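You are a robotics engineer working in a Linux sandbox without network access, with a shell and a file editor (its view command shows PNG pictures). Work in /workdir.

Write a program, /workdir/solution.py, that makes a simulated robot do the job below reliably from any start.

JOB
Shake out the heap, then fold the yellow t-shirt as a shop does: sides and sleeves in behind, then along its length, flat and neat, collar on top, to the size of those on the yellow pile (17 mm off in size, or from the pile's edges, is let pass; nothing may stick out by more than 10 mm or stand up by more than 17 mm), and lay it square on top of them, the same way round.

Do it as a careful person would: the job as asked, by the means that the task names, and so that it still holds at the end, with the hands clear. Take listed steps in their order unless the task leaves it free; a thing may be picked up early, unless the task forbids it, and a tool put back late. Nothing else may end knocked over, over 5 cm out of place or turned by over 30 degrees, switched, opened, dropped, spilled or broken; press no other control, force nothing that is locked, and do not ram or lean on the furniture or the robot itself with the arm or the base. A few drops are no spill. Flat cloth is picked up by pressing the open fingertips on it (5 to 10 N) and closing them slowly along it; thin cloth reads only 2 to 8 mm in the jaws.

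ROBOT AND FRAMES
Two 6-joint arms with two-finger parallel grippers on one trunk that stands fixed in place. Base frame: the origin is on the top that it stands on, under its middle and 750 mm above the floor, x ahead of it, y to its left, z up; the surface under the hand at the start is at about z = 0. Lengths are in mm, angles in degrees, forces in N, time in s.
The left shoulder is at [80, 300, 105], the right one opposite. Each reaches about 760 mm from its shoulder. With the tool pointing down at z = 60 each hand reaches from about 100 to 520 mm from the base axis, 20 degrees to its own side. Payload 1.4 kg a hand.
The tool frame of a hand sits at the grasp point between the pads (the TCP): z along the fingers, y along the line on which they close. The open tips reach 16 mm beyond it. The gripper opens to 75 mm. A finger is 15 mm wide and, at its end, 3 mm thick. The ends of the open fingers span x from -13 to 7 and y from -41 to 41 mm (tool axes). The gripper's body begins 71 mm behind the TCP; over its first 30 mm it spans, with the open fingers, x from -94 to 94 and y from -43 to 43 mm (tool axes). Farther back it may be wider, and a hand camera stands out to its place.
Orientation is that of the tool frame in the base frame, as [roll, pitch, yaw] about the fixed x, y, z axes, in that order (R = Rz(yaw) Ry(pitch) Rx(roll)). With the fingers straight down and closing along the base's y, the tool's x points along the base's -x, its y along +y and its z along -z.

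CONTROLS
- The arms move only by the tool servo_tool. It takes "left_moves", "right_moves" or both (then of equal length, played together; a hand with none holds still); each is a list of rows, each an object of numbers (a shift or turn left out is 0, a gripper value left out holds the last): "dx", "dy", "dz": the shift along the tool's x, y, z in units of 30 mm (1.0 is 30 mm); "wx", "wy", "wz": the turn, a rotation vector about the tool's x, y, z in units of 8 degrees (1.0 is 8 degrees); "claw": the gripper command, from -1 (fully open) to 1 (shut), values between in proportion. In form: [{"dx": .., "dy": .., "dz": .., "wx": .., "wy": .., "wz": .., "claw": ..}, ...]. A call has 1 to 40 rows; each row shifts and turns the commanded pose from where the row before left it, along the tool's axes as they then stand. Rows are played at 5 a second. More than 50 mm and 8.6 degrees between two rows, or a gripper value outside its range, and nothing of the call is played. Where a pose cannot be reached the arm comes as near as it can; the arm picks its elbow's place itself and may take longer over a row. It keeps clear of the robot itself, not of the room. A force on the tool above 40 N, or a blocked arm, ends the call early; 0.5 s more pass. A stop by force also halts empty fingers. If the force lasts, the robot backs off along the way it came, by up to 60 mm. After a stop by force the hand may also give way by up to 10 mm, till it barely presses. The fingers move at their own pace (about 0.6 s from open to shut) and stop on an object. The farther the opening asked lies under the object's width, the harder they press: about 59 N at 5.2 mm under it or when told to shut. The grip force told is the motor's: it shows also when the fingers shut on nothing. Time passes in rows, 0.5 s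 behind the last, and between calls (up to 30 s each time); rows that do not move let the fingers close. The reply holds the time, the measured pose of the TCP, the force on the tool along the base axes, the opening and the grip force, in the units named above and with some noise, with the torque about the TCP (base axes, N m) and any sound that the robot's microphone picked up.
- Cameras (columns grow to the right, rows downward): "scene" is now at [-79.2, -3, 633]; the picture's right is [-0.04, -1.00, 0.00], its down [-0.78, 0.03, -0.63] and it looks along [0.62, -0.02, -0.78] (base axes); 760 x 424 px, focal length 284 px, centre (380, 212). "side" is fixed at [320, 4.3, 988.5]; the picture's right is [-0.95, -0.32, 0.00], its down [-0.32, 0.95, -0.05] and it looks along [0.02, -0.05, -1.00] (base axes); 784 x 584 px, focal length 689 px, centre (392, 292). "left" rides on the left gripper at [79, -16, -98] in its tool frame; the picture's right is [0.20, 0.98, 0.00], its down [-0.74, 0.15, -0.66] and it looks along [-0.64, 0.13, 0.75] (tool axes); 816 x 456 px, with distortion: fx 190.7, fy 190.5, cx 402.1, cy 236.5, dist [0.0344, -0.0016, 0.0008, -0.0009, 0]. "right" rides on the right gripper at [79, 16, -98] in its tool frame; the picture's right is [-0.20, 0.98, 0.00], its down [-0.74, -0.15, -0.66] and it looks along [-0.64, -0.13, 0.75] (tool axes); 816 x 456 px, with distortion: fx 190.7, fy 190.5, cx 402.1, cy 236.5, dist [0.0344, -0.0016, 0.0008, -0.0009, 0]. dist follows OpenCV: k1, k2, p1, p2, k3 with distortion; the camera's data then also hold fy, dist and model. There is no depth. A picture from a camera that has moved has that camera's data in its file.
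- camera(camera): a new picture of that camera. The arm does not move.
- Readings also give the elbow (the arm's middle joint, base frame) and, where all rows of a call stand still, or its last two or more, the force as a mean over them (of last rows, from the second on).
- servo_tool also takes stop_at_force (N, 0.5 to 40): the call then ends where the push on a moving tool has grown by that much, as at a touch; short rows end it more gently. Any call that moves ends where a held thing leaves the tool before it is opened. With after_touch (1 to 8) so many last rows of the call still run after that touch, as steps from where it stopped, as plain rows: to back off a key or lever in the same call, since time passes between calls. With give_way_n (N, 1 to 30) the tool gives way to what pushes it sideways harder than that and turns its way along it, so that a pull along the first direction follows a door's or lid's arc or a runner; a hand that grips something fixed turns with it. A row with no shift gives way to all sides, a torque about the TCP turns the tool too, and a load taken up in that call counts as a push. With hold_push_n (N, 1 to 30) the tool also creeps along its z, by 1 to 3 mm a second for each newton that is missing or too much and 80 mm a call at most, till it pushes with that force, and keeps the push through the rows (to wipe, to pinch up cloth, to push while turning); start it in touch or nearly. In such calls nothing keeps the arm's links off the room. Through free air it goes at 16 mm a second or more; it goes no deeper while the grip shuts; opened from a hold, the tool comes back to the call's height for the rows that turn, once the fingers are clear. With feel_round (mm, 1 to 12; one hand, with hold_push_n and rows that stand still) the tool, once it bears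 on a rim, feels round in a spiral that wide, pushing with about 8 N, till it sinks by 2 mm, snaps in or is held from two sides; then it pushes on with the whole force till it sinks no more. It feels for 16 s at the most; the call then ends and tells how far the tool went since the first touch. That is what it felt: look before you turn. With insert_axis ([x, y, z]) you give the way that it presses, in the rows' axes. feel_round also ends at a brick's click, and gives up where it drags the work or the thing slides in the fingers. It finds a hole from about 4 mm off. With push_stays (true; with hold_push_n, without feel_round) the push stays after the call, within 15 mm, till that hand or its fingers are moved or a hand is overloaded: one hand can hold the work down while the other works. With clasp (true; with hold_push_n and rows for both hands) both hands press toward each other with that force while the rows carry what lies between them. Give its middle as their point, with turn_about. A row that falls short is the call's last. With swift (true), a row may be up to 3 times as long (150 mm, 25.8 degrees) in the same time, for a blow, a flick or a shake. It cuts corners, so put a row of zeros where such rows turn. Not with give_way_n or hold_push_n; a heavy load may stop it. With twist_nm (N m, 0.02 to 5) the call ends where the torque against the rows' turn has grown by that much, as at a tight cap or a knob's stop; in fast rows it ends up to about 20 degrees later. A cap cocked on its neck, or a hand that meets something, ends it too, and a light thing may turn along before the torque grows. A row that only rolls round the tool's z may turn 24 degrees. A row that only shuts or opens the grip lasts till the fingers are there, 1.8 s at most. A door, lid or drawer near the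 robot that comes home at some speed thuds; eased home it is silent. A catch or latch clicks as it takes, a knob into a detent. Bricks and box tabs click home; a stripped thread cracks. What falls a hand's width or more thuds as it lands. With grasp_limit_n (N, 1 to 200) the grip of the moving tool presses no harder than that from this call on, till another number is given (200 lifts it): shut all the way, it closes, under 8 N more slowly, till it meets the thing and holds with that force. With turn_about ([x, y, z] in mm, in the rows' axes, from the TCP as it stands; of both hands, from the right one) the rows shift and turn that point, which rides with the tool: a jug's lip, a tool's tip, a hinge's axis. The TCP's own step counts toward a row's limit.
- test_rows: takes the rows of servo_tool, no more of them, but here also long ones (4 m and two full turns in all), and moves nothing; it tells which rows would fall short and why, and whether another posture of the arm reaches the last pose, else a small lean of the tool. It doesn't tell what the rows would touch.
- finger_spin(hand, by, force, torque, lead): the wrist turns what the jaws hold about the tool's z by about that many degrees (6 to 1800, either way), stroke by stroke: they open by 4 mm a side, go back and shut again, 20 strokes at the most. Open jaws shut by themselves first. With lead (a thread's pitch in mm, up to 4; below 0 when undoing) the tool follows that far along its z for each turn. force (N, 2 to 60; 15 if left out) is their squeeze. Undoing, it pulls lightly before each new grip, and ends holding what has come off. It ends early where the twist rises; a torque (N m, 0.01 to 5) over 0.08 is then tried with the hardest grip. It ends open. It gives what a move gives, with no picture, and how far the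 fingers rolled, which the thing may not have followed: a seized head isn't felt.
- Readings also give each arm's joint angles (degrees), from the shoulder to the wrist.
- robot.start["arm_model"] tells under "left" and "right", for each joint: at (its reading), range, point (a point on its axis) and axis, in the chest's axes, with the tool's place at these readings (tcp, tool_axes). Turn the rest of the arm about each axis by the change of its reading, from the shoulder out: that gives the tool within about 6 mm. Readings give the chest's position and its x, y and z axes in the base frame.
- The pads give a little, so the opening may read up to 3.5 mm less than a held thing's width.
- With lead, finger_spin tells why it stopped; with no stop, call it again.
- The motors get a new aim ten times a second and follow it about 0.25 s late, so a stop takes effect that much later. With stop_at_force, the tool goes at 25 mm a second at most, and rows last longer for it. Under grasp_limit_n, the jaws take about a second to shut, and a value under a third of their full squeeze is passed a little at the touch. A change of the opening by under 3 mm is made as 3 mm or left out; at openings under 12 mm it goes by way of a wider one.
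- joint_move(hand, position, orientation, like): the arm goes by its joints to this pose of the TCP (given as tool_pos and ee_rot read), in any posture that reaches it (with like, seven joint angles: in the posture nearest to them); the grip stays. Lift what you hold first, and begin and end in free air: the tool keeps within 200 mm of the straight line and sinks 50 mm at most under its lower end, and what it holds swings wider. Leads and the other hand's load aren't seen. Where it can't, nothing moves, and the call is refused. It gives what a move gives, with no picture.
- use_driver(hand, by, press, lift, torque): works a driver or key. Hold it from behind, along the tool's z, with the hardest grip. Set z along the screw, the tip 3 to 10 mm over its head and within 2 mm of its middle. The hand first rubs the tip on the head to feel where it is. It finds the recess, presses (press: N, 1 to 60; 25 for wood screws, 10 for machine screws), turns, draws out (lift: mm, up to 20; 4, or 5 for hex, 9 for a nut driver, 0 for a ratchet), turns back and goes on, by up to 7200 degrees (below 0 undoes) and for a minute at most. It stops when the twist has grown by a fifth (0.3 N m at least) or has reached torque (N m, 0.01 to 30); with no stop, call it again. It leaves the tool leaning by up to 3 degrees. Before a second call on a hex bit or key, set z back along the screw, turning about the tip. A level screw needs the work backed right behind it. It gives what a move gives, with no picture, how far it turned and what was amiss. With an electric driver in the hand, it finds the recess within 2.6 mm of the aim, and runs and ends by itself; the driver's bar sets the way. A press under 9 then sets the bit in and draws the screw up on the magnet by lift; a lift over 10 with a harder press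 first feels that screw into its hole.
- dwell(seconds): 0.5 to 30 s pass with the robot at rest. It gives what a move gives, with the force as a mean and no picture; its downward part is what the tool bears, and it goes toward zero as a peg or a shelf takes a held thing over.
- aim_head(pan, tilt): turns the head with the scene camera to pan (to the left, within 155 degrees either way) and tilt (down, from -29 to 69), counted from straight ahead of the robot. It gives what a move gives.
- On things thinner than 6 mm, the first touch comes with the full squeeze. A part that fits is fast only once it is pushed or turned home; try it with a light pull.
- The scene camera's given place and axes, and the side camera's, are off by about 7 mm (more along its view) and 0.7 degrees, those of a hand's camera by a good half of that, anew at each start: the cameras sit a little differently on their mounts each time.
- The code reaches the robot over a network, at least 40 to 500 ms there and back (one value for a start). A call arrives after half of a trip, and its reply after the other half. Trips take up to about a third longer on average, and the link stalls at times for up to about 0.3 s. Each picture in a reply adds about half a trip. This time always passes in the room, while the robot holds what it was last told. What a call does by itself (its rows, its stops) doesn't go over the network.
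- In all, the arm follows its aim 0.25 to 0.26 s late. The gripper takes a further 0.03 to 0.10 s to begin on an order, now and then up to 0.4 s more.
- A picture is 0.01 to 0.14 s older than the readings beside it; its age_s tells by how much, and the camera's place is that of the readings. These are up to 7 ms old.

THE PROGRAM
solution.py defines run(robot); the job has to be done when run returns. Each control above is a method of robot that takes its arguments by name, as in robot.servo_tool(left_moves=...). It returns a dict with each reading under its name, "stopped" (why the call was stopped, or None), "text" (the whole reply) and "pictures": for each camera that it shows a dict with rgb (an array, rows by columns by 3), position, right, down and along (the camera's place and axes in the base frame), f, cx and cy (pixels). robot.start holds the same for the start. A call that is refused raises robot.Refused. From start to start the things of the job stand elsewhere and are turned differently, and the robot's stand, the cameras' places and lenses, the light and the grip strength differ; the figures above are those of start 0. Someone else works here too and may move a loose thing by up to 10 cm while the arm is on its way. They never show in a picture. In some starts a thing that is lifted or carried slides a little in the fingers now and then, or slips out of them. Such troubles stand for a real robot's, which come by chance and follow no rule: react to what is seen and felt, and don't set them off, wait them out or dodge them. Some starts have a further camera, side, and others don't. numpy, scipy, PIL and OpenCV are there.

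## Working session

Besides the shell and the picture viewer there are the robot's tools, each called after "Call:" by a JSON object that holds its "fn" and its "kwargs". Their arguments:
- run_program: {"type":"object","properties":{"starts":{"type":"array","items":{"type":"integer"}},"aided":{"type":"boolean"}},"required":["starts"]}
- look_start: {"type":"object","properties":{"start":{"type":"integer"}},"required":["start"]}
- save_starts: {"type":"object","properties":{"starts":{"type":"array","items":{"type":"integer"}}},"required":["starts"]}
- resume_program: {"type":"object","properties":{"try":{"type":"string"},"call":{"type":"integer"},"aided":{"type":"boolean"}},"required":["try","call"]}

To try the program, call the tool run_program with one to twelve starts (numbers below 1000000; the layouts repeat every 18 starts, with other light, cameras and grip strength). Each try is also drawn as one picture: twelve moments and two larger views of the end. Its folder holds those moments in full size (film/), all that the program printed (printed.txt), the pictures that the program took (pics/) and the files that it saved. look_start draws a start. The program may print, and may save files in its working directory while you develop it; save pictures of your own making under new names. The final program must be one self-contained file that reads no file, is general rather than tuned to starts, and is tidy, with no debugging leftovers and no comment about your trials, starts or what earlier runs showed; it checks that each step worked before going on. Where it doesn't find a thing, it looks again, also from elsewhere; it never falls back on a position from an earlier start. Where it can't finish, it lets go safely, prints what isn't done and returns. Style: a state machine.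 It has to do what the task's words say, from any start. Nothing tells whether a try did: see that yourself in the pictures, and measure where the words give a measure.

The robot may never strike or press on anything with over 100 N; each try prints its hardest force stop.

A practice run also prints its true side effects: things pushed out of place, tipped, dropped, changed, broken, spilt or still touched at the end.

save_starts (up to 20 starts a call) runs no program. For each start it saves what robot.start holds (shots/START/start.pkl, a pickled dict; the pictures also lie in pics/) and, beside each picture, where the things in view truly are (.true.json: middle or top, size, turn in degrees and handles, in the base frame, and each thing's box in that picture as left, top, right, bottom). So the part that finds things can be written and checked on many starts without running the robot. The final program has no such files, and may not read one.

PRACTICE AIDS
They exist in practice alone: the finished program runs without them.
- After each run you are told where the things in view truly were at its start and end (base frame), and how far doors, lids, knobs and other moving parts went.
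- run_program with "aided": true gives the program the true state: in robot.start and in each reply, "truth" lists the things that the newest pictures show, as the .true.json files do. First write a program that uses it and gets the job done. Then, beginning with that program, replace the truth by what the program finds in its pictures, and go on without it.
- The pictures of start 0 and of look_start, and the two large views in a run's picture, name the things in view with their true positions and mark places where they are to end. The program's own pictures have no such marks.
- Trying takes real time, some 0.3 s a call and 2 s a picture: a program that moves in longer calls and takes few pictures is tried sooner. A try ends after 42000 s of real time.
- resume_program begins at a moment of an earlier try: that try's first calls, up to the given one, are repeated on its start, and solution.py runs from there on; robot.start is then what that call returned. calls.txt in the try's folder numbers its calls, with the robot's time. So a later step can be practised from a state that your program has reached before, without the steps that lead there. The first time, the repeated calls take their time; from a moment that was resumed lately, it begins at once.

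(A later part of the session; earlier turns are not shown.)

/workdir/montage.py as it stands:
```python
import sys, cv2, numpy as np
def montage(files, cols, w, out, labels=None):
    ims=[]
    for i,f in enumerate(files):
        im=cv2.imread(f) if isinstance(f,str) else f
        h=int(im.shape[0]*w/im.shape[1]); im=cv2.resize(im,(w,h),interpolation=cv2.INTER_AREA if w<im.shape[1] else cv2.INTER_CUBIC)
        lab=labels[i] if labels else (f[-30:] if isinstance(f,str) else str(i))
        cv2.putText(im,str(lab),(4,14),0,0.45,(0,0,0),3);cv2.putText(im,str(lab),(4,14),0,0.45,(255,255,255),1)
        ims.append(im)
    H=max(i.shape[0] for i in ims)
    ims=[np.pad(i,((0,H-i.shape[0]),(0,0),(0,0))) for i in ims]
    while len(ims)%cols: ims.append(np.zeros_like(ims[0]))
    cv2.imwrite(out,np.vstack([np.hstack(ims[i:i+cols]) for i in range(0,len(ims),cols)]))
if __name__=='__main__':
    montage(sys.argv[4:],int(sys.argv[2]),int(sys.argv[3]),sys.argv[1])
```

```bash
cd /workdir && cat src/c_vision.py && cat build.py devx.py
```

```text
# ------------------------------------------------------------------ seeing

PILE_TOP, STACK_TOP, RIM_TOP, TRAY_MARGIN = 46.0, 69.0, 22.0, 25.0


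class Frame:
    """A place on the table with a heading: u runs along the heading, v to its left."""

    def __init__(self, origin, heading=0.0):
        self.origin, self.heading = np.array(origin[:2], float), float(heading)

    def place(self, uv):
        return self.origin + np.asarray(uv, float) @ turn2(self.heading).T

    def local(self, xy):
        return (np.asarray(xy, float)[..., :2] - self.origin) @ turn2(self.heading)

    def point(self, u, v, z):
        return at(self.place([u, v]), z)

    def moved(self, u, v, turn=0.0):
        return Frame(self.place([u, v]), self.heading + turn)

    def near(self, other, distance, turn):
        return np.linalg.norm(self.origin - other.origin) < distance and abs(wrap(self.heading - other.heading)) < turn

    def box(self, half_length, half_width):
        return self.place(np.array([[1, 1], [1, -1], [-1, -1], [-1, 1]]) * [half_length, half_width])


BASE = Frame((0, 0))


def raster(first, second, step):
    return np.stack(np.meshgrid(np.arange(*first, step), np.arange(*second, step), indexing="ij"), -1)


def raised(xy, z):
    return np.concatenate([xy, np.broadcast_to(z, xy.shape[:-1])[..., None]], -1)


def pieces(mask, least=1):
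    """The connected pieces of a mask, the largest first."""
    labels, _ = ndimage.label(mask)
    sizes = np.bincount(labels.ravel())[1:]
    return [labels == k + 1 for k in np.argsort(-sizes)[:8] if sizes[k] >= least]


class View:
    """A picture, sorted by colour into yellow cloth (with its print), wood and dark things."""

    def __init__(self, picture):
        self.picture = picture
        self.position = np.array(picture["position"], float)
        self.axes = np.array([picture["right"], picture["down"], picture["along"]], float)
        rgb = cv2.GaussianBlur(picture["rgb"][..., :3].astype(np.float32), (0, 0), 0.7) + 6
        warmth, redness = np.log(rgb[..., 0] / rgb[..., 2]), np.log(rgb[..., 0] / rgb[..., 1])
        self.light = rgb.mean(-1)
        vivid = warmth[warmth > 0.85]
        level = np.clip(np.median(vivid) - 0.33, 0.6, 0.9) if vivid.size > 300 else 0.72
        yellow = ndimage.binary_opening((warmth > level) & (redness < 0.6 * warmth), np.ones((2, 2)))
        self.wood = (warmth > level - 0.55) & (warmth < level - 0.1) & (redness < 0.3 * warmth + 0.04)
        if yellow.any():
            sheen = (warmth > level - 0.24) & (redness > np.median(redness[yellow]) - 0.09) & (redness < 0.6 * warmth)
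            yellow = ndimage.binary_dilation(yellow, iterations=4, mask=sheen)
        self.dark = (warmth < level - 0.45) & (self.light < 0.8 * np.median(self.light[self.wood | yellow]))
        self.print = np.zeros_like(yellow)
        for hole in pieces(ndimage.binary_fill_holes(yellow) & ~yellow, 30):
            white = np.median(self.light[hole]) > 0.85 * np.median(self.light[yellow])
            with_blue = np.median(warmth[hole]) - warmth[hole].min() > 0.3
            self.print |= hole & white & with_blue
        self.cloth = yellow | self.print

    def pixels(self, points):
        p = self.picture
        x, y, z = np.moveaxis((points - self.position) @ self.axes.T, -1, 0)
        x, y = x / np.maximum(z, 1e-3), y / np.maximum(z, 1e-3)
        k1, k2, p1, p2, k3 = p["dist"] if p.get("dist") is not None else np.zeros(5)
        r2 = np.minimum(x * x + y * y, 9.0)
        scale = 1 + r2 * (k1 + r2 * (k2 + r2 * k3))
        u = p["cx"] + p["f"] * (x * scale + 2 * p1 * x * y + p2 * (r2 + 2 * x * x))
        v = p["cy"] + (p.get("fy") or p["f"]) * (y * scale + p1 * (r2 + 2 * y * y) + 2 * p2 * x * y)
        return np.where((z > 1)[..., None], np.clip(np.stack([u, v], -1) - 0.5, -9e3, 9e3), -9e3).astype(np.float32)

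    def sample(self, image, points):
        pixels = self.pixels(points).reshape(len(points), -1, 2)
        return cv2.remap(image.astype(np.float32), pixels, None, cv2.INTER_LINEAR).reshape(points.shape[:-1])

    def shows(self, mask, points):
        return self.sample(mask, points) > 0.5

    def covers(self, points):
        return self.shows(np.ones_like(self.light), points)

    def plainness(self, points):
        """1 where cloth without a print shows, -1 elsewhere."""
        return 2 * self.sample(self.cloth & ~self.print, points) - 1

    def ignore(self, points):
        """Takes no cloth from the part of the picture that these points span."""
        if ((points - self.position) @ self.axes[2]).min() > 20:
            spanned = np.zeros(self.light.shape, np.uint8)
            cv2.fillConvexPoly(spanned, cv2.convexHull(np.round(self.pixels(points)).astype(np.int32)), 1)
            self.cloth, self.print = self.cloth & (spanned == 0), self.print & (spanned == 0)


class HandView(View):
    """A picture of a hand's camera, with the place of that hand's fingers."""

    def __init__(self, picture, tcp, frame, opening):
        super().__init__(picture)
        self.eye, self.frame, self.opening = (self.position - tcp) @ frame, frame, opening

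    def covers(self, points):
        rays = (points - self.position) @ self.frame
        crossing = self.eye + rays * ((7.0 - self.eye[0]) / np.minimum(rays[..., 0], -1e-3))[..., None]
        out, back = abs(crossing[..., 1]) - self.opening / 2, TIP - crossing[..., 2]
        hidden = (back > -7) & (out < 9 + 0.8 * back) & ((out > -7 - 0.1 * back) | (back > 50))
        return super().covers(points) & ~hidden


class Shape:
    """A silhouette as a mask on a raster, with ways to measure its outline."""

    def __init__(self, mask, grid, marked=None):
        self.mask, self.grid = mask, grid
        self.step = grid[1, 0, 0] - grid[0, 0, 0]
        self.points = grid[mask]
        self.area = len(self.points) * self.step ** 2
        self.marks = grid[mask & marked] if marked is not None else grid[:0, 0]
        self.print_area = len(self.marks) * self.step ** 2

    def extent(self, axis):
        return self.points[:, axis].min(), self.points[:, axis].max()

    def tip(self, way, depth=4.0):
        """The point that lies farthest in a direction."""
        along = self.points @ unit(way)
        outer = self.points[along > along.max() - depth]
        middle = outer[np.argmin(np.linalg.norm(outer - np.median(outer, 0), axis=1))]
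        return middle + (along.max() - middle @ unit(way)) * unit(way)

    def core(self):
        """The middle of the part that lies deepest inside."""
        depth = ndimage.distance_transform_edt(np.pad(self.mask, 1))[1:-1, 1:-1]
        return self.grid[pieces(depth > 0.6 * depth.max())[0]].mean(0)

    def inward(self, point, reach=45.0):
        """The direction from a point of the outline into the cloth near it."""
        return unit(self.points[np.linalg.norm(self.points - point, axis=1) < reach].mean(0) - point)

    def border(self, axis, sign, low, high):
        """The outermost points along an axis, for the stretch of the other axis from low to high."""
        mask, grid = (self.mask, self.grid) if axis == 1 else (self.mask.T, self.grid.swapaxes(0, 1))
        mask, grid = (mask[:, ::-1], grid[:, ::-1]) if sign > 0 else (mask, grid)
        lines = np.flatnonzero(mask.any(1) & (grid[:, 0, 1 - axis] >= low) & (grid[:, 0, 1 - axis] <= high))
        if len(lines) < 3:
            raise Trouble("an edge is not where it was expected")
        return grid[lines, mask[lines].argmax(1)] + sign * self.step / 2 * np.eye(2)[axis]

    def edge(self, axis, sign, low, high):
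        """A straight edge: its place at the middle of the stretch, and its slope."""
        points = self.border(axis, sign, low, high)
        along, across = points[:, 1 - axis] - (low + high) / 2, points[:, axis]
        half = len(points) // 2
        slope = np.median((across[-half:] - across[:half]) / (along[-half:] - along[:half]))
        return float(np.median(across - slope * along)), float(slope)

    def width(self, low, high):
        return self.edge(1, 1, low, high)[0] - self.edge(1, -1, low, high)[0]

    def bulge(self, axis, sign, low, high):
        """How far anything sticks out of a straight edge."""
        place, slope = self.edge(axis, sign, low, high)
        points = self.border(axis, sign, low - 30, high + 30)
        return (sign * (points[:, axis] - place - slope * (points[:, 1 - axis] - (low + high) / 2))).max()


class Drape(Shape):
    """The silhouette of cloth that hangs from a height, as v and z, and the straight line that its lower edge follows."""

    def __init__(self, mask, grid, marked, top):
        super().__init__(mask, grid, marked)
        self.top = top

        def band(tilt, low, high):
            v, z = ((self.points - [0, top]) @ turn2(tilt)).T
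            bottom = np.percentile(z, 0.3)
            return v[(z >= bottom + low) & (z < bottom + high)], -bottom

        self.tilt = max(np.arange(-40.0, 41.0, 2.0), key=lambda tilt: len(band(tilt, 0, 32)[0]))
        edge, self.depth = band(self.tilt, 0, 32)
        self.breadth = 6.0 * len(np.unique(np.round(edge / 6)))
        self.middle = (edge.min() + edge.max()) / 2
        self.overhang = np.ptp(band(self.tilt, 0, 110)[0]) - self.breadth

    def depths(self):
        """How far down the cloth reaches, at some places near its middle."""
        return np.array([self.top - self.points[abs(self.points[:, 0] - v) < 8, 1].min(initial=self.top)
                         for v in np.arange(-100, 101, 40)])

    def print_depth(self):
        """How far down the print hangs, or None where it does not show."""
        return self.top - self.marks[:, 1].mean() if self.print_area > 2000 else None


def lying(view, frame, u_range, v_range, heights=(4.0,), step=2.0, least=3000.0):
    """The largest piece of cloth in a part of a frame; of a thick thing, what shows at all the heights."""
    grid = raster(u_range, v_range, step)
    mask = np.all([view.shows(view.cloth, raised(frame.place(grid), z)) for z in heights], 0)
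    found = pieces(mask, least / step ** 2)
    if not found:
        raise Trouble("no cloth is seen on the table")
    return Shape(found[0], grid, view.shows(view.print, raised(frame.place(grid), max(heights))))


def hanging(view, frame, v_range, top):
    """The cloth that hangs in the upright plane u = 0 of a frame, as v and height."""
    grid = raster(v_range, (-40.0, top), 3.0)
    points = raised(frame.place(grid[..., :1] * [0, 1]), grid[..., 1])
    found = [piece for piece in pieces(view.shows(view.cloth, points), 400) if grid[piece][:, 1].max() > top - 90]
    if not found:
        raise Trouble("no cloth hangs from the hand")
    return Drape(found[0], grid, view.shows(view.print, points), top)


def table_edges(views):
    """The four edges of the table top, each as its outward normal and its distance from the origin."""
    grid = raster((-900.0, 900.0), (-900.0, 900.0), 6.0)
    radius, floor = np.linalg.norm(grid, axis=-1), raised(grid, 0.0)
    seen = np.any([view.covers(floor) for view in views], 0) & (radius < 900)
    wood = ndimage.binary_opening(np.any([view.shows(view.wood, floor) for view in views], 0) & seen, np.ones((5, 5)))
    top = np.any([piece & (radius[piece].min() < 480) for piece in pieces(wood, 300)] + [radius < 20], 0)
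    rim = top & ~ndimage.binary_erosion(top) & ndimage.binary_erosion(seen, iterations=3)
    if rim.sum() < 100:
        raise Trouble("the table top is not seen")

    def edge_along(heading):
        inner, outer = np.percentile(grid[top][::5] @ direction(heading), [93, 100])
        counts, bins = np.histogram(grid[rim] @ direction(heading), np.arange(inner, outer + 16, 4))
        counts = np.convolve(counts, [1, 1, 1], "same")
        return counts.max(), bins[counts.argmax()] + 5 if counts.max() > 25 else outer

    heading = max(np.arange(-60.0, 30.0), key=lambda angle: sum(edge_along(angle + 90 * k)[0] ** 2 for k in range(4)))
    return [(direction(heading + 90 * k), float(edge_along(heading + 90 * k)[1])) for k in range(4)]


class Folded:
    """A folded shirt: its frame (at its middle, heading from the collar to the fold), length and width."""

    def __init__(self, view, frame, heights):
        for _ in range(3):
            shape = lying(view, frame, (-170, 170), (-150, 150), heights, 1.5)
            (near, far), (right, left) = shape.extent(0), shape.extent(1)
            middle = (left + right) / 2
            sides = [shape.edge(1, sign, 0.7 * near + 0.3 * far, 0.1 * near + 0.9 * far) for sign in (1, -1)]
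            fold = shape.edge(0, 1, middle - 0.33 * (left - right), middle + 0.33 * (left - right))
            self.length, self.width = fold[0] - near, sides[0][0] - sides[1][0]
            turn = np.degrees(np.arctan(np.median([sides[0][1], sides[1][1], -fold[1]])))
            frame = frame.moved((fold[0] + near) / 2, (sides[0][0] + sides[1][0]) / 2, turn)
        self.frame, self.shape = frame, shape


class Spread:
    """A shirt that lies with its hem toward the robot: its frame (at the hem's middle), length and half width."""

    def __init__(self, view, frame, height=4.0):
        for _ in range(3):
            shape = lying(view, frame, (-70, 520), (-290, 290), (height,))
            hem = shape.edge(0, -1, -55, 55)[0]
            (left, left_slope), (right, right_slope) = (shape.edge(1, sign, hem + 40, hem + 220) for sign in (1, -1))
            self.length, self.half = shape.extent(0)[1] - hem, (left - right) / 2
            turn = np.degrees(np.arctan((left_slope + right_slope) / 2))
            frame = frame.moved(hem + 130, (left + right) / 2, turn).moved(-130, 0)
        self.frame, self.shape = frame, lying(view, frame, (-70, 520), (-290, 290), (height,))


def pile_guess(view, top):
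    """The rough frame of the yellow pile: the piece of cloth with a print on it and a dark tray round it."""
    grid = raster((0.0, 760.0), (-760.0, 760.0), 4.0)
    cloth = view.shows(view.cloth, raised(grid, top - 4)) & view.shows(view.cloth, raised(grid, RIM_TOP))
    dark, marked = view.shows(view.dark, raised(grid, RIM_TOP)), view.shows(view.print, raised(grid, top))
    for piece in pieces(cloth, 25000 / 16):
        away = ndimage.distance_transform_edt(~piece) * 4
        if dark[(away > 6) & (away < 18)].mean() > 0.37 and (piece & marked).sum() > 80:
            middle, _, angle = cv2.minAreaRect(grid[piece].astype(np.float32))
            fold_way = bearing(grid[piece & marked].mean(0) - middle)
            return Frame(middle, fold_way + wrap(4 * (angle - fold_way)) / 4)
    return None
"""builds the self-contained program: build.py [target]"""
import glob,re,sys
src=''.join(open(f).read() for f in sorted(glob.glob('/workdir/src/[a-z]_*.py')))
src=''.join(l for l in src.splitlines(True) if not re.match(r"\s*(log\(|self\.side\(\))",l))
src=src.replace('state = self.step(state)','state = state()')
src=src[:src.index('\n    def step(self, state):')]+'\n\ndef run(robot):\n    Job(robot).run()\n'
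compile(src,'solution.py','exec')
open(sys.argv[1] if len(sys.argv)>1 else '/workdir/solution.py','w').write(src)
print(len(src.splitlines()),'lines; longest',max(map(len,src.splitlines())))
import json, time, os, builtins, glob, pickle, traceback
for _f in sorted(glob.glob('/workdir/src/[a-z]_*.py')): exec(compile(open(_f).read(),_f,'exec'))
np.set_printoptions(precision=1, suppress=True, linewidth=200)
def log(*a):
    with open('log.txt','a') as f: builtins.print(*a,file=f)
def variant(): return int(os.getcwd().split('start')[-1].split('_')[0])
def I(v): return np.round(v).astype(int).tolist()
class Spy:
    """logs every call of the robot"""
    def __init__(s,robot): s._r=robot; s.start=robot.start; s.Refused=robot.Refused; s.t0=time.time(); s.truth=robot.start.get('truth'); s.tag=''; s.arms=None; s.n=0; s.cpu=0; s.t=0
    def thing(s,name):
        for t in s.truth or []:
            if t['name']==name: return t
    def shirt(s): return s.thing('yellow t-shirt')
    def __getattr__(s,name):
        f=getattr(s._r,name)
        def g(**k):
            cpu=time.process_time()-s.cpu; r=f(**k); s.n+=1; s.cpu=time.process_time(); s.t=r.get('t',s.t)
            if r.get('truth'): s.truth=r['truth']
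            o=f" #{s.n} [{time.time()-s.t0:.0f}s t={r.get('t','')}] {'' if name=='servo_tool' else name} {k.get('camera','')}{s.tag} {r['stopped'] or ''}"; s.tag=''
            if name=='servo_tool':
                for h in HANDS:
                    if h+'_moves' in k:
                        p=np.array(r[h+'_tool_pos']); o+=f" | {h[0]}{len(k[h+'_moves'])} {I(p)}"+(f" e{I(p-s.arms.pos[h])} a{I(s.arms.att[h])}" if s.arms else '')+f" F{I(r[h+'_wrist_force'])} g{r[h+'_finger_gap']}/{r[h+'_grip_force']:.0f}"
                ex=[l for l in r['text'].split('\n') if not l.startswith(('stops so far','t:','left_','right_','chest','head pan','left joints allow','right joints allow'))]
                if ex: o+="\n   >> "+" / ".join(ex)[:400]
            t=s.shirt()
            if t and name=='camera' and k['camera'] in ('scene','side'): o+=f" {I(t['own_corners'])} n{I(t['neck'])} open {t['lies_open']} top {t['top_z']}"
            log(o.replace(', ',',')); return r
        return g
def slot(n):
    """a distinct number for each of the runs started together"""
    for i in range(n):
        try:
            os.close(os.open(f'/workdir/slots/{i}',os.O_CREAT|os.O_EXCL)); return i
        except FileExistsError: pass
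    return 0

class Stop(Exception): pass
SIDE_AFTER=('check_spread','fold_length','flatten','check_folded','check_stack')
class Dev(Job):
    """the job with logging; stops before a named state or after so many troubles"""
    stop_at=None; max_troubles=3; limit=330; unfold_limit=1e9
    def __init__(s,robot):
        r=Spy(robot); super().__init__(r); r.arms=s.arms; s.r=r; s.troubles=0
    def step(s,state):
        n=state.__name__; log(f'= {n} t={s.r.t} #{s.r.n}')
        if n in SIDE_AFTER: s.side()
        if n in ('check_folded','check_stack','fold_length','return_tray'): s.truths()
        if n==s.stop_at or s.r.t>s.limit or (s.r.t>s.unfold_limit and n in ('hang','trade','grab_heap')): raise Stop()
        return state()
    def truths(s):
        for t in s.r.truth or []:
            if 'yellow' in t['name'] or 'tray' in t['name']: log('    TRUTH',json.dumps({k:v for k,v in t.items() if k!='box'}))
    def side(s):
        try: s.r.camera(camera='side')
        except s.r.Refused: pass
    def top(s):
        s.r.camera(camera='scene'); t=s.r.shirt(); return t and (t['top_z'],I(np.array(t['corners'])[:,2]))
    def peek(s,hands=False):
        s.side(); s.r.camera(camera='scene')
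        if hands: s.r.camera(camera='left'); s.r.camera(camera='right')
    def recover(s,state,trouble,k):
        log('= TROUBLE',type(trouble).__name__,trouble,'| line',[f.name for f in traceback.extract_tb(trouble.__traceback__)][3:]); s.troubles+=1
        if s.troubles>=s.max_troubles: raise Stop()
        return super().recover(state,trouble,k)
    def look_at_hanging(s,hands):
        sh=super().look_at_hanging(hands); log(f'=   hang area {sh.area/1000:.0f}k print {sh.print_area:.0f} at {I(sh.marks.mean(0)) if len(sh.marks) else None} depths {I(sh.depths())} half {s.half_span:.0f} tilt/dep/w/over/mid {I([sh.tilt,sh.depth,sh.breadth,sh.overhang,sh.middle])}'); return sh
    def match(s,hand,view,scene,spot):
        d=super().match(hand,view,scene,spot); log(f'    match {hand} {I(spot.xy)} offset {I(s.offset[hand])} level {s.level[hand]:.0f} moved {d:.0f}'); return d
    def go(s,first=None):
        if first: s.survey=getattr(s,first)
        try: s.run()
        except Stop: log('= STOP')
        except Exception: log('= CRASH',traceback.format_exc())
        log(f'= END t={s.r.t} real {time.time()-s.r.t0:.0f}')
def resumed(robot,pile=(337,-446,6)):
    j=Dev(robot); j.pile=Frame(pile[:2],pile[2]); j.pile_size=np.array([224,186.])
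    j.edges=[(direction(a),o) for a,o in ((0,555),(90,425),(180,200),(-90,900))]; j.arms.walls=j.edges[1:3]
    return j
def guarded(f):
    def g(robot):
        try: f(robot)
        except Exception: log('= CRASH',traceback.format_exc())
    return g
def resumed_from(robot,run):
    """a Dev whose table edges and pile come from the pictures of an earlier run"""
    import sys; sys.path.insert(0,'/workdir')
    from vis import load
    j=Dev(robot); fs=sorted(glob.glob(f'/workdir/runs/{run}/pics/*_scene.png')); fs=[f for f in fs if '000_' not in f]
    it=iter(fs[:3]); j.look=lambda *a:View(load(next(it))); j.survey(); del j.look
    n=sum(l.startswith('= park_tray') for l in open(f'/workdir/runs/{run}/log.txt'))
    for k,f in enumerate(fs[3:3+min(n,2)]):
        v=View(load(f)); g=pile_guess(v,PILE_TOP); found=Folded(v,g,(PILE_TOP-6,RIM_TOP)); j.pile=found.frame; j.pile_size=np.array([found.length,found.width])+ROUNDED_EDGES
        if k==0 and n>1: j.home=j.pile
    log('edges',[(round(bearing(e[0])),e[1]) for e in j.edges],'pile',I(j.pile.origin),round(j.pile.heading),j.pile_size)
    return j
```

```bash
cd /workdir && cat /tmp/sv2.py && cat /tmp/g.py && cat /tmp/t.py && cat pics.py && ls runs | tail -15 && python /tmp/sv2.py 067 223,224,232
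```

```text
import sys; sys.path.insert(0,'/workdir')
from pics import *
ims=[];lab=[]
for a in sys.argv[2].split(','):
    n,k=(a+':0').split(':')[:2]; A=listing(f'runs/{sys.argv[1]}_start{n}')
    vis=sorted({e[1] for e in A if e[0]=='stack'})[int(k)]
    S=[e for e in A if e[0]=='check_folded' and e[2]=='side' and e[1]<vis][-1:]+[e for e in A if e[1]==vis and e[2]=='side']+[e for e in A if e[1]==vis+1 and e[2]=='scene']
    for j,e in enumerate(S):
        box=((220,580),(-180,180),15) if j==0 else ((200,560),(-410,-50),62)
        ims.append(np.clip(top(load(e[3]),*box,0.9,False)*1.25,0,255).astype(np.uint8)); lab.append(a+e[0])
montage(ims,5,400,'v/a.png',lab)
import sys; sys.path.insert(0,'/workdir')
from pics import *
d='runs/'+sys.argv[1].replace('_','_start'); A=listing(d)
S=[e for e in A if e[0] in sys.argv[2].split(',') and e[2] in sys.argv[3].split(',')]
S=S[eval('slice(%s)'%sys.argv[4])] if len(sys.argv)>4 else S
montage([e[3] for e in S],3,660,'v/a.png',[e[0]+e[4][:6] for e in S])
import sys; sys.path.insert(0,'/workdir')
from pics import *
ims=[];lab=[]
for n in sys.argv[1].split(','):
    A=listing('runs/'+n.replace('_','_start'))
    S=[e for e in A if e[0] in sys.argv[2].split(',') and e[2] in sys.argv[3].split(',')]
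    S=S[eval('slice(%s)'%sys.argv[4])] if len(sys.argv)>4 else S
    ims+=[np.clip(top(load(e[3]),(60,620),(-280,280),4,1.0)*1.2,0,255).astype(np.uint8) for e in S]; lab+=[n[4:]+e[0]+e[4][:6] for e in S]
montage(ims,6,330,'v/a.png',lab)
"""pictures of a run by state: usage pics.py RUN STATE CAMERA which(last/first/all) [starts] [max]"""
import sys,glob,re,cv2,numpy as np
from montage import montage
from vis import load,top
def listing(d):
    """(state, visit, camera, file, log line) for every picture"""
    txt=open(d+'/log.txt').read()
    files={c:sorted(glob.glob(d+f'/pics/*_{c}.png')) for c in ('scene','side','left','right')}
    files={c:f[max(len(f)-txt.count('] camera '+c),0):] for c,f in files.items()}
    out=[]; state=None; visit=0
    for l in open(d+'/log.txt'):
        m=re.match(r'= (\w+) t=',l)
        if m: state=m[1]; visit+=1
        m=re.search(r'\] camera (\w+)',l)
        if m and files[m[1]]: out.append((state,visit,m[1],files[m[1]].pop(0),l))
    return out
def dirs(run): return sorted(glob.glob(f'runs/{run}_*'),key=lambda s:int(s.split('start')[-1].split('_')[0]))
065_start212
065_start213
066_start0
067_start216
067_start217
067_start220
067_start222
067_start223
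067_start224
067_start225
067_start226
067_start229
067_start230
067_start232
067_start233
```

View /workdir/v/a.png

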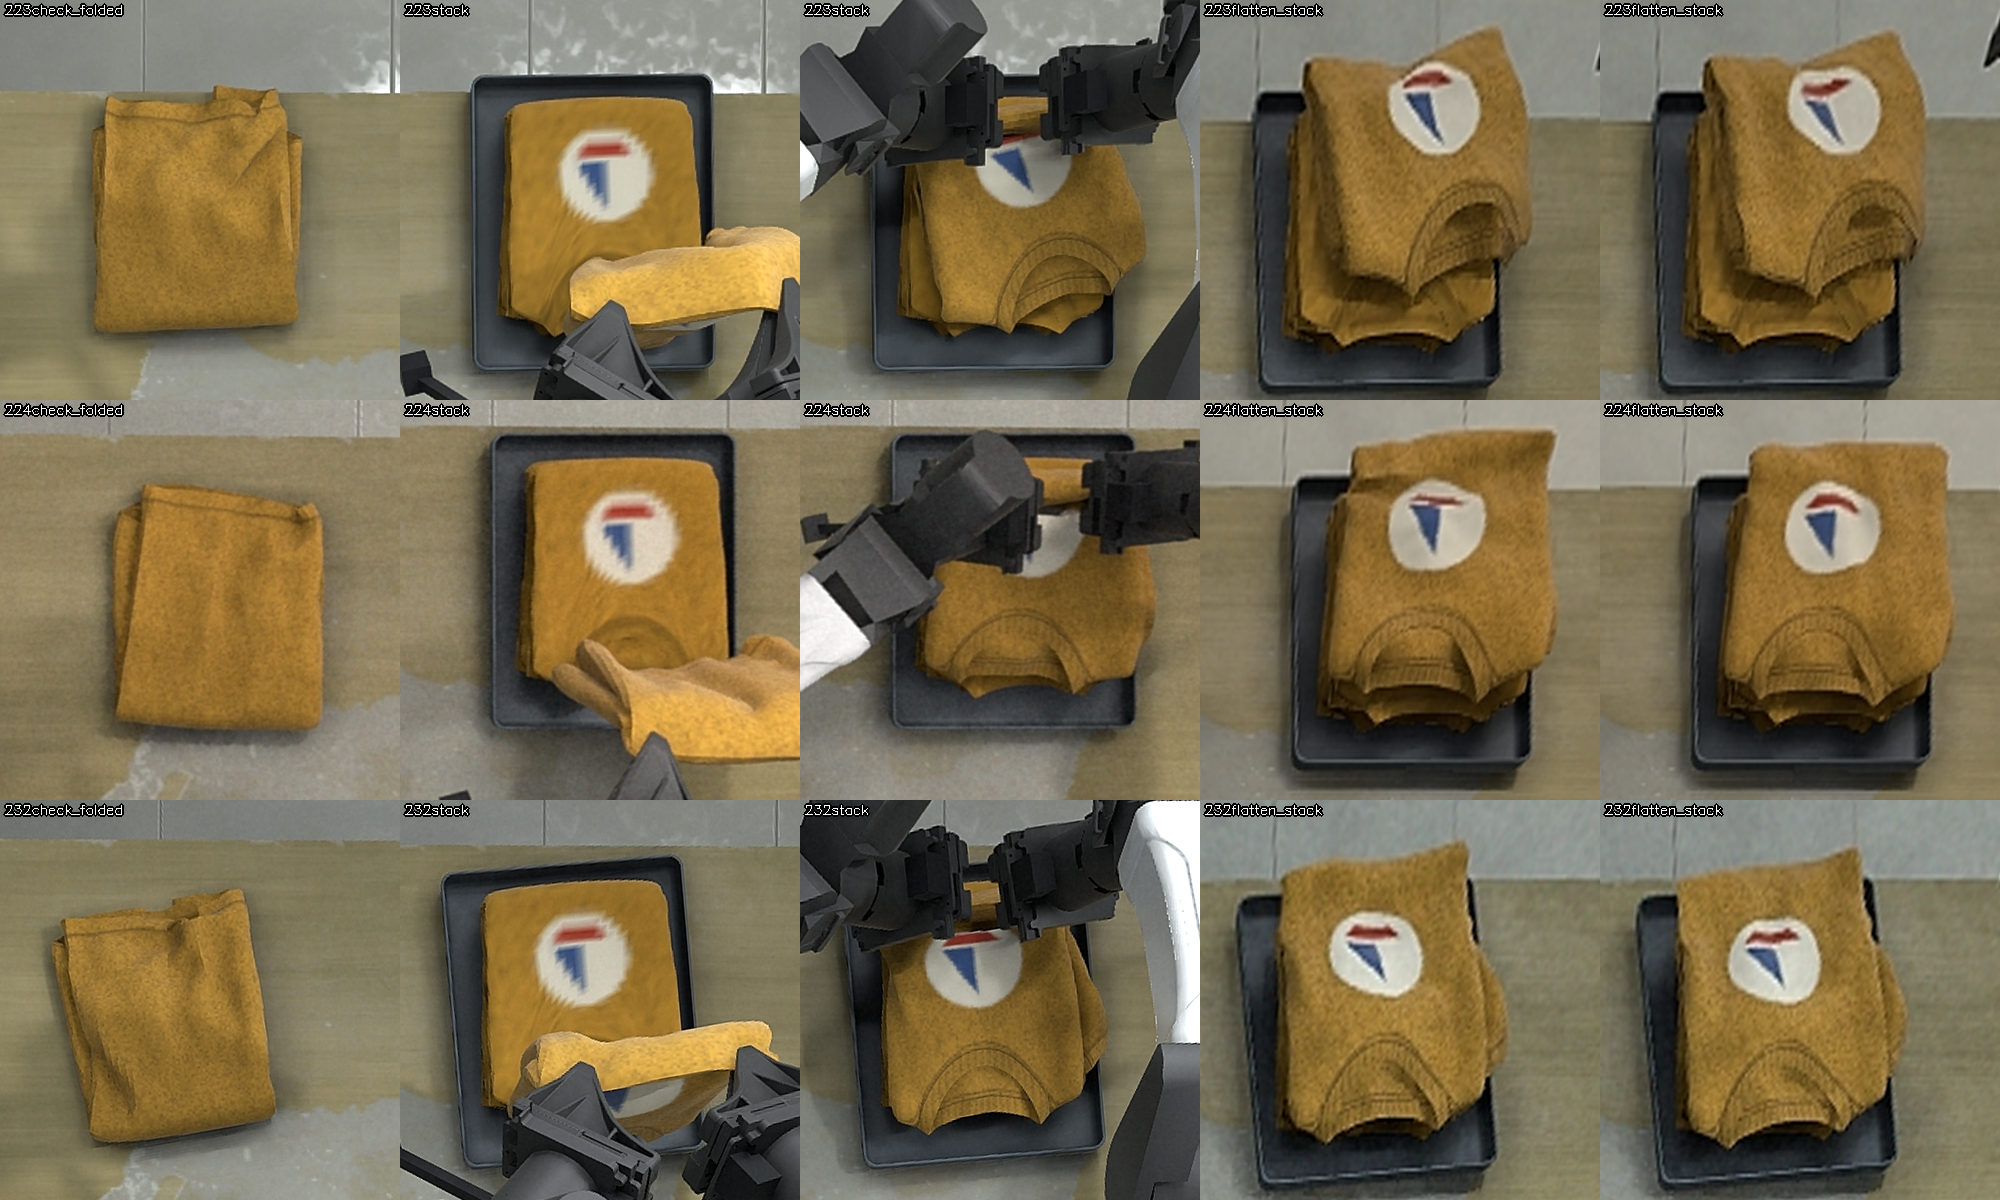

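```bash
cd /workdir && cat /tmp/hem.py; python /tmp/hem.py 067; python /tmp/hem.py 065; grep -n "^= " runs/067_start232/log.txt | head -80; grep TRUTH runs/067_start232/log.txt | tail -3
```

```text
import sys,glob,json,re,numpy as np
for run in sys.argv[1:]:
  for d in sorted(glob.glob(f'runs/{run}_start*')):
    L=open(d+'/log.txt').read().split('\n')
    for i,l in enumerate(L):
        if l.startswith(('= check_stack','= check_folded','= fold_length')):
            T=[json.loads(x.split('TRUTH ')[1]) for x in L[i:i+7] if 'TRUTH' in x]
            s=T[0]; c=np.array(s['corners'])[:,:2]; m=c.mean(0); e=c[np.argsort(c[:,0])]; ax=e[2:].mean(0)-e[:2].mean(0); ax/=np.linalg.norm(ax); R=np.array([ax,[-ax[1],ax[0]]]).T
            f=lambda P:np.round(np.c_[(np.array(P)[...,:2]-m)@R,np.array(P)[...,2]]).astype(int).tolist()
            print(d[-3:],l[2:14],'corners',f(s['corners']),'hem',f(s['own_corners'][:2]),'cuffs',f(s['own_corners'][2:]),'top',s['top_z'])
216 fold_length  corners [[-205, 81, 5], [-208, -81, 10], [203, -83, 13], [209, 83, 20]] hem [[-206, -34, 12], [-198, 20, 17]] cuffs [[119, -9, 20], [125, 52, 17]] top 32.0
216 check_folded corners [[-108, 83, 16], [-103, -83, 22], [109, -84, 10], [101, 84, 7]] hem [[113, -30, 2], [104, 19, 2]] cuffs [[-4, -15, 20], [2, 47, 13]] top 32.0
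216 check_stack  corners [[-103, 84, 61], [-94, -84, 59], [99, -85, 57], [98, 85, 62]] hem [[-93, -40, 54], [-92, 46, 53]] cuffs [[-21, -13, 55], [-6, 52, 57]] top 74.0
216 fold_length  corners [[-206, 76, 9], [-211, -76, 8], [208, -87, 6], [210, 87, 9]] hem [[-206, -24, 17], [-200, 20, 23]] cuffs [[161, -7, 11], [130, -3, 28]] top 46.0
216 check_folded corners [[-108, 83, 11], [-104, -83, 15], [109, -77, 10], [103, 77, 2]] hem [[108, -11, 2], [98, 8, 2]] cuffs [[29, -16, 5], [5, -1, 20]] top 35.0
216 check_stack  corners [[-97, 96, 62], [-97, -96, 41], [97, -78, 61], [97, 78, 62]] hem [[-112, -34, 56], [-101, 63, 50]] cuffs [[-68, -16, 60], [-31, 0, 55]] top 77.0
217 fold_length  corners [[-200, 79, 3], [-200, -79, 9], [191, -86, -7], [209, 86, -2]] hem [[-199, -17, 19], [-200, 19, 20]] cuffs [[112, 21, 30], [152, 33, 33]] top 39.0
217 check_folded corners [[-105, 92, 13], [-100, -92, 12], [103, -77, 9], [102, 77, 16]] hem [[107, -13, 2], [100, 16, 2]] cuffs [[-25, 22, 19], [20, 31, 18]] top 35.0
217 check_stack  corners [[-97, 85, 65], [-99, -85, 48], [98, -92, 61], [98, 92, 62]] hem [[-97, -35, 55], [-92, 39, 60]] cuffs [[11, 16, 52], [-26, 25, 54]] top 79.0
217 fold_length  corners [[-197, 69, 8], [-194, -69, 4], [187, -92, 0], [203, 92, -9]] hem [[-186, -10, 28], [-195, 12, 14]] cuffs [[167, 66, 14], [148, 2, 10]] top 33.0
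217 check_folded corners [[-98, 92, 10], [-100, -92, 19], [97, -74, 12], [101, 74, 6]] hem [[92, -13, 4], [106, 7, 2]] cuffs [[34, 69, 11], [15, -1, 8]] top 34.0
217 check_stack  corners [[-95, 91, 52], [-102, -91, 55], [97, -85, 57], [100, 85, 54]] hem [[-95, -39, 51], [-100, 51, 50]] cuffs [[-34, 83, 63], [-46, 0, 62]] top 83.0
220 fold_length  corners [[-203, 75, 2], [-204, -75, 15], [194, -85, 14], [213, 85, 7]] hem [[-201, -13, 20], [-200, 21, 15]] cuffs [[148, 70, 5], [145, -10, 18]] top 36.0
220 check_folded corners [[-93, 70, 16], [-107, -70, 17], [97, -80, 16], [103, 80, 8]] hem [[98, -13, 5], [113, 17, 4]] cuffs [[39, 66, 5], [26, -16, 11]] top 42.0
223 fold_length  corners [[-201, 83, 10], [-206, -83, 3], [197, -92, -5], [210, 92, -5]] hem [[-205, -28, 13], [-193, 9, 18]] cuffs [[165, 23, 9], [139, 23, 25]] top 34.0
223 check_folded corners [[-105, 93, 15], [-105, -93, 19], [109, -77, 7], [101, 77, 9]] hem [[111, -32, 2], [93, 11, 2]] cuffs [[29, 18, 5], [7, 24, 20]] top 34.0
223 check_stack  corners [[-104, 92, 60], [-88, -92, 23], [98, -89, 37], [94, 89, 51]] hem [[-107, -55, 46], [-104, 59, 53]] cuffs [[-74, 21, 60], [-23, 30, 54]] top 73.0
223 fold_length  corners [[-192, 77, 5], [-201, -77, 7], [199, -87, 2], [193, 87, -10]] hem [[-195, -48, 14], [-182, 3, 18]] cuffs [[176, 6, 9], [159, -57, 19]] top 40.0
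223 check_folded corners [[-97, 90, 10], [-107, -90, 17], [108, -70, 6], [96, 70, 13]] hem [[110, -52, -5], [88, -4, 2]] cuffs [[33, -3, 5], [10, -67, 11]] top 37.0
223 check_stack  corners [[-98, 90, 51], [-93, -90, 51], [99, -86, 57], [91, 86, 68]] hem [[-81, -74, 49], [-82, 76, 53]] cuffs [[-48, -9, 52], [-18, -55, 60]] top 78.0
224 fold_length  corners [[-206, -76, 11], [202, -85, 12], [215, 85, 7], [-212, 76, 3]] hem [[-195, -7, 17], [-203, 20, 17]] cuffs [[157, 4, 19], [102, -62, 33]] top 34.0
224 check_folded corners [[-106, 92, 15], [-99, -92, 19], [97, -78, 4], [108, 78, 10]] hem [[97, -20, 3], [107, 14, 2]] cuffs [[31, 14, 9], [-2, -56, 21]] top 33.0
224 check_stack  corners [[-97, -89, 63], [109, -85, 61], [93, 85, 60], [-104, 89, 51]] hem [[-68, -96, 58], [-93, 17, 55]] cuffs [[-51, 3, 55], [-18, -73, 55]] top 76.0
224 fold_length  corners [[-209, -78, 12], [190, -80, 15], [227, 80, 3], [-207, 78, 8]] hem [[-206, -26, 17], [-205, 20, 13]] cuffs [[148, 71, 18], [146, 19, 24]] top 38.0
224 check_folded corners [[-100, 86, 10], [-99, -86, 10], [96, -88, 16], [103, 88, 5]] hem [[109, -35, 7], [92, 12, 4]] cuffs [[44, 63, 9], [39, 10, 7]] top 34.0
224 check_stack  corners [[-109, 94, 49], [-96, -94, 55], [107, -88, 56], [98, 88, 56]] hem [[-77, -80, 49], [-79, 60, 51]] cuffs [[-40, 65, 65], [-53, 5, 55]] top 77.0
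225 fold_length  corners [[-207, 76, 11], [-208, -76, 11], [201, -74, 6], [214, 74, 5]] hem [[-202, -40, 9], [-200, 19, 12]] cuffs [[152, 78, 22], [102, 13, 21]] top 46.0
226 fold_length  corners [[-207, 75, 14], [-203, -75, 11], [211, -85, 6], [198, 85, 7]] hem [[-201, -15, 21], [-203, 18, 13]] cuffs [[152, 36, 6], [158, -48, 13]] top 33.0
226 check_folded corners [[-102, 85, 16], [-110, -85, 20], [104, -68, 6], [108, 68, 12]] hem [[81, 8, 7], [96, 12, 4]] cuffs [[19, 33, 5], [24, -45, 9]] top 39.0
229 fold_length  corners [[-203, -72, 4], [205, -92, 12], [208, 92, 11], [-211, 72, 12]] hem [[-196, -23, 18], [-197, 12, 22]] cuffs [[155, 7, 21], [158, -50, 15]] top 34.0
229 check_folded corners [[-96, -87, 7], [101, -76, 7], [104, 76, 14], [-109, 87, 14]] hem [[122, -16, 2], [92, 24, 2]] cuffs [[30, 15, 11], [30, -43, 9]] top 40.0
229 check_stack  corners [[-103, 89, 57], [-94, -89, 56], [97, -84, 59], [99, 84, 68]] hem [[-95, -53, 49], [-98, 40, 50]] cuffs [[-52, 8, 54], [-37, -42, 67]] top 79.0
232 fold_length  corners [[-208, 76, 11], [-211, -76, 4], [204, -83, 11], [215, 83, 4]] hem [[-204, -27, 25], [-190, 7, 27]] cuffs [[108, -23, 15], [124, 27, 24]] top 40.0
232 check_folded corners [[-98, 81, 15], [-103, -81, 19], [105, -83, 8], [96, 83, 14]] hem [[107, -30, 2], [105, 18, 2]] cuffs [[-16, -23, 10], [5, 22, 16]] top 38.0
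232 check_stack  corners [[-112, 84, 47], [-106, -84, 56], [112, -80, 65], [106, 80, 62]] hem [[-80, -99, 48], [-81, 27, 50]] cuffs [[-12, -30, 56], [-22, 26, 60]] top 78.0
233 fold_length  corners [[-202, 75, 11], [-198, -75, 2], [189, -104, -7], [211, 104, 3]] hem [[-186, -12, 36], [-186, 22, 16]] cuffs [[169, 1, 8], [148, -64, 5]] top 36.0
233 check_folded corners [[-81, 95, 24], [-103, -95, 29], [102, -89, 7], [82, 89, 10]] hem [[99, -30, 2], [101, 8, 17]] cuffs [[25, -13, 6], [2, -78, 5]] top 43.0
233 check_stack  corners [[-99, 86, 57], [-102, -86, 49], [113, -95, 50], [87, 95, 56]] hem [[-86, -48, 55], [-82, 62, 54]] cuffs [[-34, -27, 55], [2, -75, 69]] top 76.0
198 fold_length  corners [[-209, 77, 12], [-201, -77, 13], [204, -93, 8], [205, 93, 11]] hem [[-198, -11, 18], [-199, 26, 8]] cuffs [[123, -28, 13], [143, 34, 14]] top 37.0
198 check_folded corners [[-111, 91, 16], [-105, -91, 19], [111, -75, 9], [105, 75, 12]] hem [[108, -21, 2], [101, 17, 2]] cuffs [[-20, -33, 8], [4, 32, 9]] top 33.0
198 check_stack  corners [[-100, 86, 47], [-96, -86, 45], [99, -92, 58], [96, 92, 57]] hem [[-96, -39, 53], [-96, 52, 60]] cuffs [[-8, -42, 63], [-27, 26, 55]] top 74.0
199 fold_length  corners [[-202, 81, 13], [-202, -81, 12], [194, -97, -7], [211, 97, 9]] hem [[-189, -16, 19], [-180, 35, 9]] cuffs [[167, 23, 7], [152, 32, 32]] top 39.0
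199 check_folded corners [[-109, 98, 10], [-101, -98, 15], [110, -75, 10], [99, 75, 16]] hem [[108, -23, 2], [82, 50, 10]] cuffs [[17, 17, 6], [7, 28, 17]] top 34.0
199 check_stack  corners [[-86, 90, 61], [-103, -90, 44], [97, -96, 50], [92, 96, 63]] hem [[-105, -70, 53], [-79, 67, 53]] cuffs [[-43, 16, 63], [-28, 20, 58]] top 81.0
200 fold_length  corners [[-203, 76, 13], [-200, -76, 6], [191, -100, -1], [212, 100, 0]] hem [[-189, -20, 25], [-191, 20, 21]] cuffs [[160, -4, 13], [135, -65, 8]] top 39.0
200 check_folded corners [[-102, 94, 10], [-89, -94, 16], [86, -95, 7], [105, 95, 13]] hem [[103, 4, 5], [106, 38, 2]] cuffs [[29, -1, 9], [17, -60, 8]] top 32.0
200 check_stack  corners [[-103, 103, 51], [-94, -103, 62], [99, -95, 56], [98, 95, 66]] hem [[-89, -57, 53], [-78, 57, 54]] cuffs [[-32, -11, 51], [-15, -55, 62]] top 73.0
201 fold_length  corners [[-196, 79, 11], [-200, -79, 6], [209, -103, 19], [187, 103, 12]] hem [[-192, -19, 18], [-190, 29, 17]] cuffs [[159, 16, 24], [152, -16, 36]] top 37.0
201 check_folded corners [[-103, 92, 8], [-112, -92, 11], [107, -75, 7], [108, 75, 11]] hem [[94, -18, 8], [105, 24, 4]] cuffs [[28, 10, 12], [19, -10, 24]] top 32.0
201 check_stack  corners [[-90, 88, 59], [-111, -88, 53], [111, -90, 63], [90, 90, 54]] hem [[-89, -42, 47], [-101, 44, 52]] cuffs [[-60, -5, 53], [-26, -14, 50]] top 80.0
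202 fold_length  corners [[-205, 78, 13], [-209, -78, 10], [204, -93, 8], [210, 93, 9]] hem [[-205, -13, 22], [-194, 15, 15]] cuffs [[135, -9, 5], [138, 51, 31]] top 36.0
203 fold_length  corners [[-202, -74, 3], [199, -99, 8], [207, 99, -1], [-204, 74, 4]] hem [[-201, -14, 24], [-193, 13, 21]] cuffs [[141, -12, 7], [145, 24, 29]] top 33.0
203 check_folded corners [[-114, 88, 20], [-106, -88, 13], [115, -66, 9], [105, 66, 2]] hem [[103, -2, 2], [95, 12, 2]] cuffs [[-1, -16, 7], [5, 28, 15]] top 36.0
210 fold_length  corners [[-199, 68, 6], [-195, -68, 10], [191, -107, 10], [203, 107, 4]] hem [[-194, -19, 18], [-174, 28, 16]] cuffs [[171, 15, 9], [147, -80, 5]] top 39.0
210 check_folded corners [[-93, -97, 23], [80, -112, 5], [88, 112, 17], [-75, 97, 10]] hem [[88, -17, 5], [118, 29, 4]] cuffs [[59, 12, 5], [36, -82, 5]] top 37.0
210 check_stack  corners [[-98, 105, 47], [-91, -105, 58], [105, -96, 63], [84, 96, 56]] hem [[-82, -63, 50], [-96, 57, 53]] cuffs [[-72, 3, 57], [-40, -68, 72]] top 78.0
212 fold_length  corners [[-200, -85, 2], [210, -95, 8], [196, 95, -1], [-206, 85, 13]] hem [[-188, -19, 10], [-194, 31, 4]] cuffs [[50, 48, 25], [140, 32, 18]] top 39.0
212 check_folded corners [[-110, -96, 14], [107, -77, 2], [108, 77, -1], [-105, 96, 20]] hem [[96, -34, 8], [103, 34, 14]] cuffs [[-56, 37, 23], [-9, 28, 14]] top 39.0
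213 fold_length  corners [[-196, -76, 11], [199, -91, 12], [205, 91, 4], [-208, 76, 11]] hem [[-164, -26, 23], [-206, 17, 19]] cuffs [[156, 45, 16], [160, -37, 21]] top 33.0
213 check_folded corners [[-106, -92, 26], [97, -73, 14], [114, 73, 7], [-105, 92, 16]] hem [[55, -46, 10], [117, 29, 2]] cuffs [[20, 42, 9], [32, -32, 13]] top 36.0
213 check_stack  corners [[-103, 93, 60], [-95, -93, 50], [105, -89, 49], [92, 89, 58]] hem [[-44, -50, 62], [-101, 65, 52]] cuffs [[-49, 41, 58], [-38, -36, 59]] top 74.0
1:= survey t=0 #0
8:= park_tray t=5.2 #6
12:= grab_heap t=9.2 #9
19:= hang t=29.3 #15
24:=   hang area 49k print 0 at None depths [0, 346, 356, 460, 506, 0] half 0 tilt/dep/w/over/mid [-40, 344, 132, 138, 265]
34:= hang t=55.8 #26
39:=   hang area 24k print 0 at None depths [0, 0, 207, 219, 213, 93] half 0 tilt/dep/w/over/mid [-14, 207, 120, -1, 52]
49:= hang t=81.0 #37
54:=   hang area 44k print 0 at None depths [472, 448, 397, 409, 0, 0] half 0 tilt/dep/w/over/mid [36, 331, 162, 60, -270]
64:= stretch t=103.9 #48
74:=   hang area 80k print 0 at None depths [259, 259, 259, 259, 259, 256] half 222 tilt/dep/w/over/mid [0, 259, 288, -3, 22]
75:= choose_regrip t=114.1 #57
76:= lay_lower_edge t=114.1 #57
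77:=   lay from 232
79:= take_hem t=122.3 #58
92:=   hem half 142
97:=   hang area 95k print 6885 at [25, 211] depths [365, 398, 407, 371, 386, 383] half 146 tilt/dep/w/over/mid [10, 393, 210, 152, -38]
98:= spread t=137.2 #70
101:= check_spread t=150.5 #72
105:=   spread [440, 159, 218, 238, 5] [130, 5]
106:= fold_side t=151.8 #75
108:=   cuff [330, 205] near [33, 20] [0.3]
120:=   retry the fingers hold too little
124:=   cuff [302, 229] near [33, 30] [0.9, 0.4]
136:=   side 1.0 [90, 90, 86, 90, 90, 90, 92, 92, 92]
138:= fold_side t=182.7 #94
140:=   cuff [306, -229] near [22, 20] [0.0]
155:=   side -1.0 [0, 0, 18, 48, 62, 76, 80, 78, 78]
157:= fold_length t=208.4 #106
164:=   strip [433, 81, 8] [116, -1] [[78, -79], [82, -82], [81, -83], [81, -87]]
180:=   corners [[372, 87], [360, -89]] across [56, -57]
185:=   corners [[373, 92], [372, -87]] across [56, -57]
187:= flatten t=232.6 #124
194:= check_folded t=250.0 #130
201:=   bundle [205, 174, 191] [383, 28] misfit [-9, -11] bulge 2
202:= fetch_tray t=250.0 #132
213:= fetch_tray t=265.0 #142
227:= TROUBLE Trouble the fingers do not get down round the tray's rim | line ['slide_tray']
230:= fetch_tray t=281.4 #157
241:= fetch_tray t=293.3 #167
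245:= sight_pile t=296.3 #170
254:=   felt right [4, -7] -2
260:=   felt left [6, 0] 0
262:= stack t=321.6 #184
265:=   fold end [-102, 61]
266:=   fold end [-103, -62]
277:=   across [62, -66]
283:= flatten_stack t=351.5 #197
285:=   top (83.0, [48, 56, 72, 77])
292:=   top (78.0, [47, 56, 65, 62])
294:= check_stack t=376.0 #205
303:=   stacked bare [229, 184] print [-16, 10] over [-1, 0, 12, -7, 5, 2, 5] bulge 7
304:= return_tray t=383.1 #209
319:= return_tray t=396.6 #219
334:= return_tray t=409.0 #229
348:= return_tray t=420.9 #238
355:= END t=423.2 real 3220
    TRUTH {"name": "folded yellow t-shirt", "centre": [304.0, -460.0, 35.0], "size": [189.0, 229.0, 21.0], "yaw": 118.0, "tilt": 0, "foot_top_z": [25.0, 46.0]}
    TRUTH {"name": "folded yellow t-shirt", "centre": [302.0, -454.0, 14.0], "size": [189.0, 229.0, 21.0], "yaw": 117.0, "tilt": 0, "foot_top_z": [2.0, 26.0]}
    TRUTH {"name": "stock tray", "centre": [301.0, -466.0, 11.0], "size": [230.0, 280.0, 22.0], "yaw": 123.0, "tilt": 0, "foot_top_z": [0.0, 22.0]}
```

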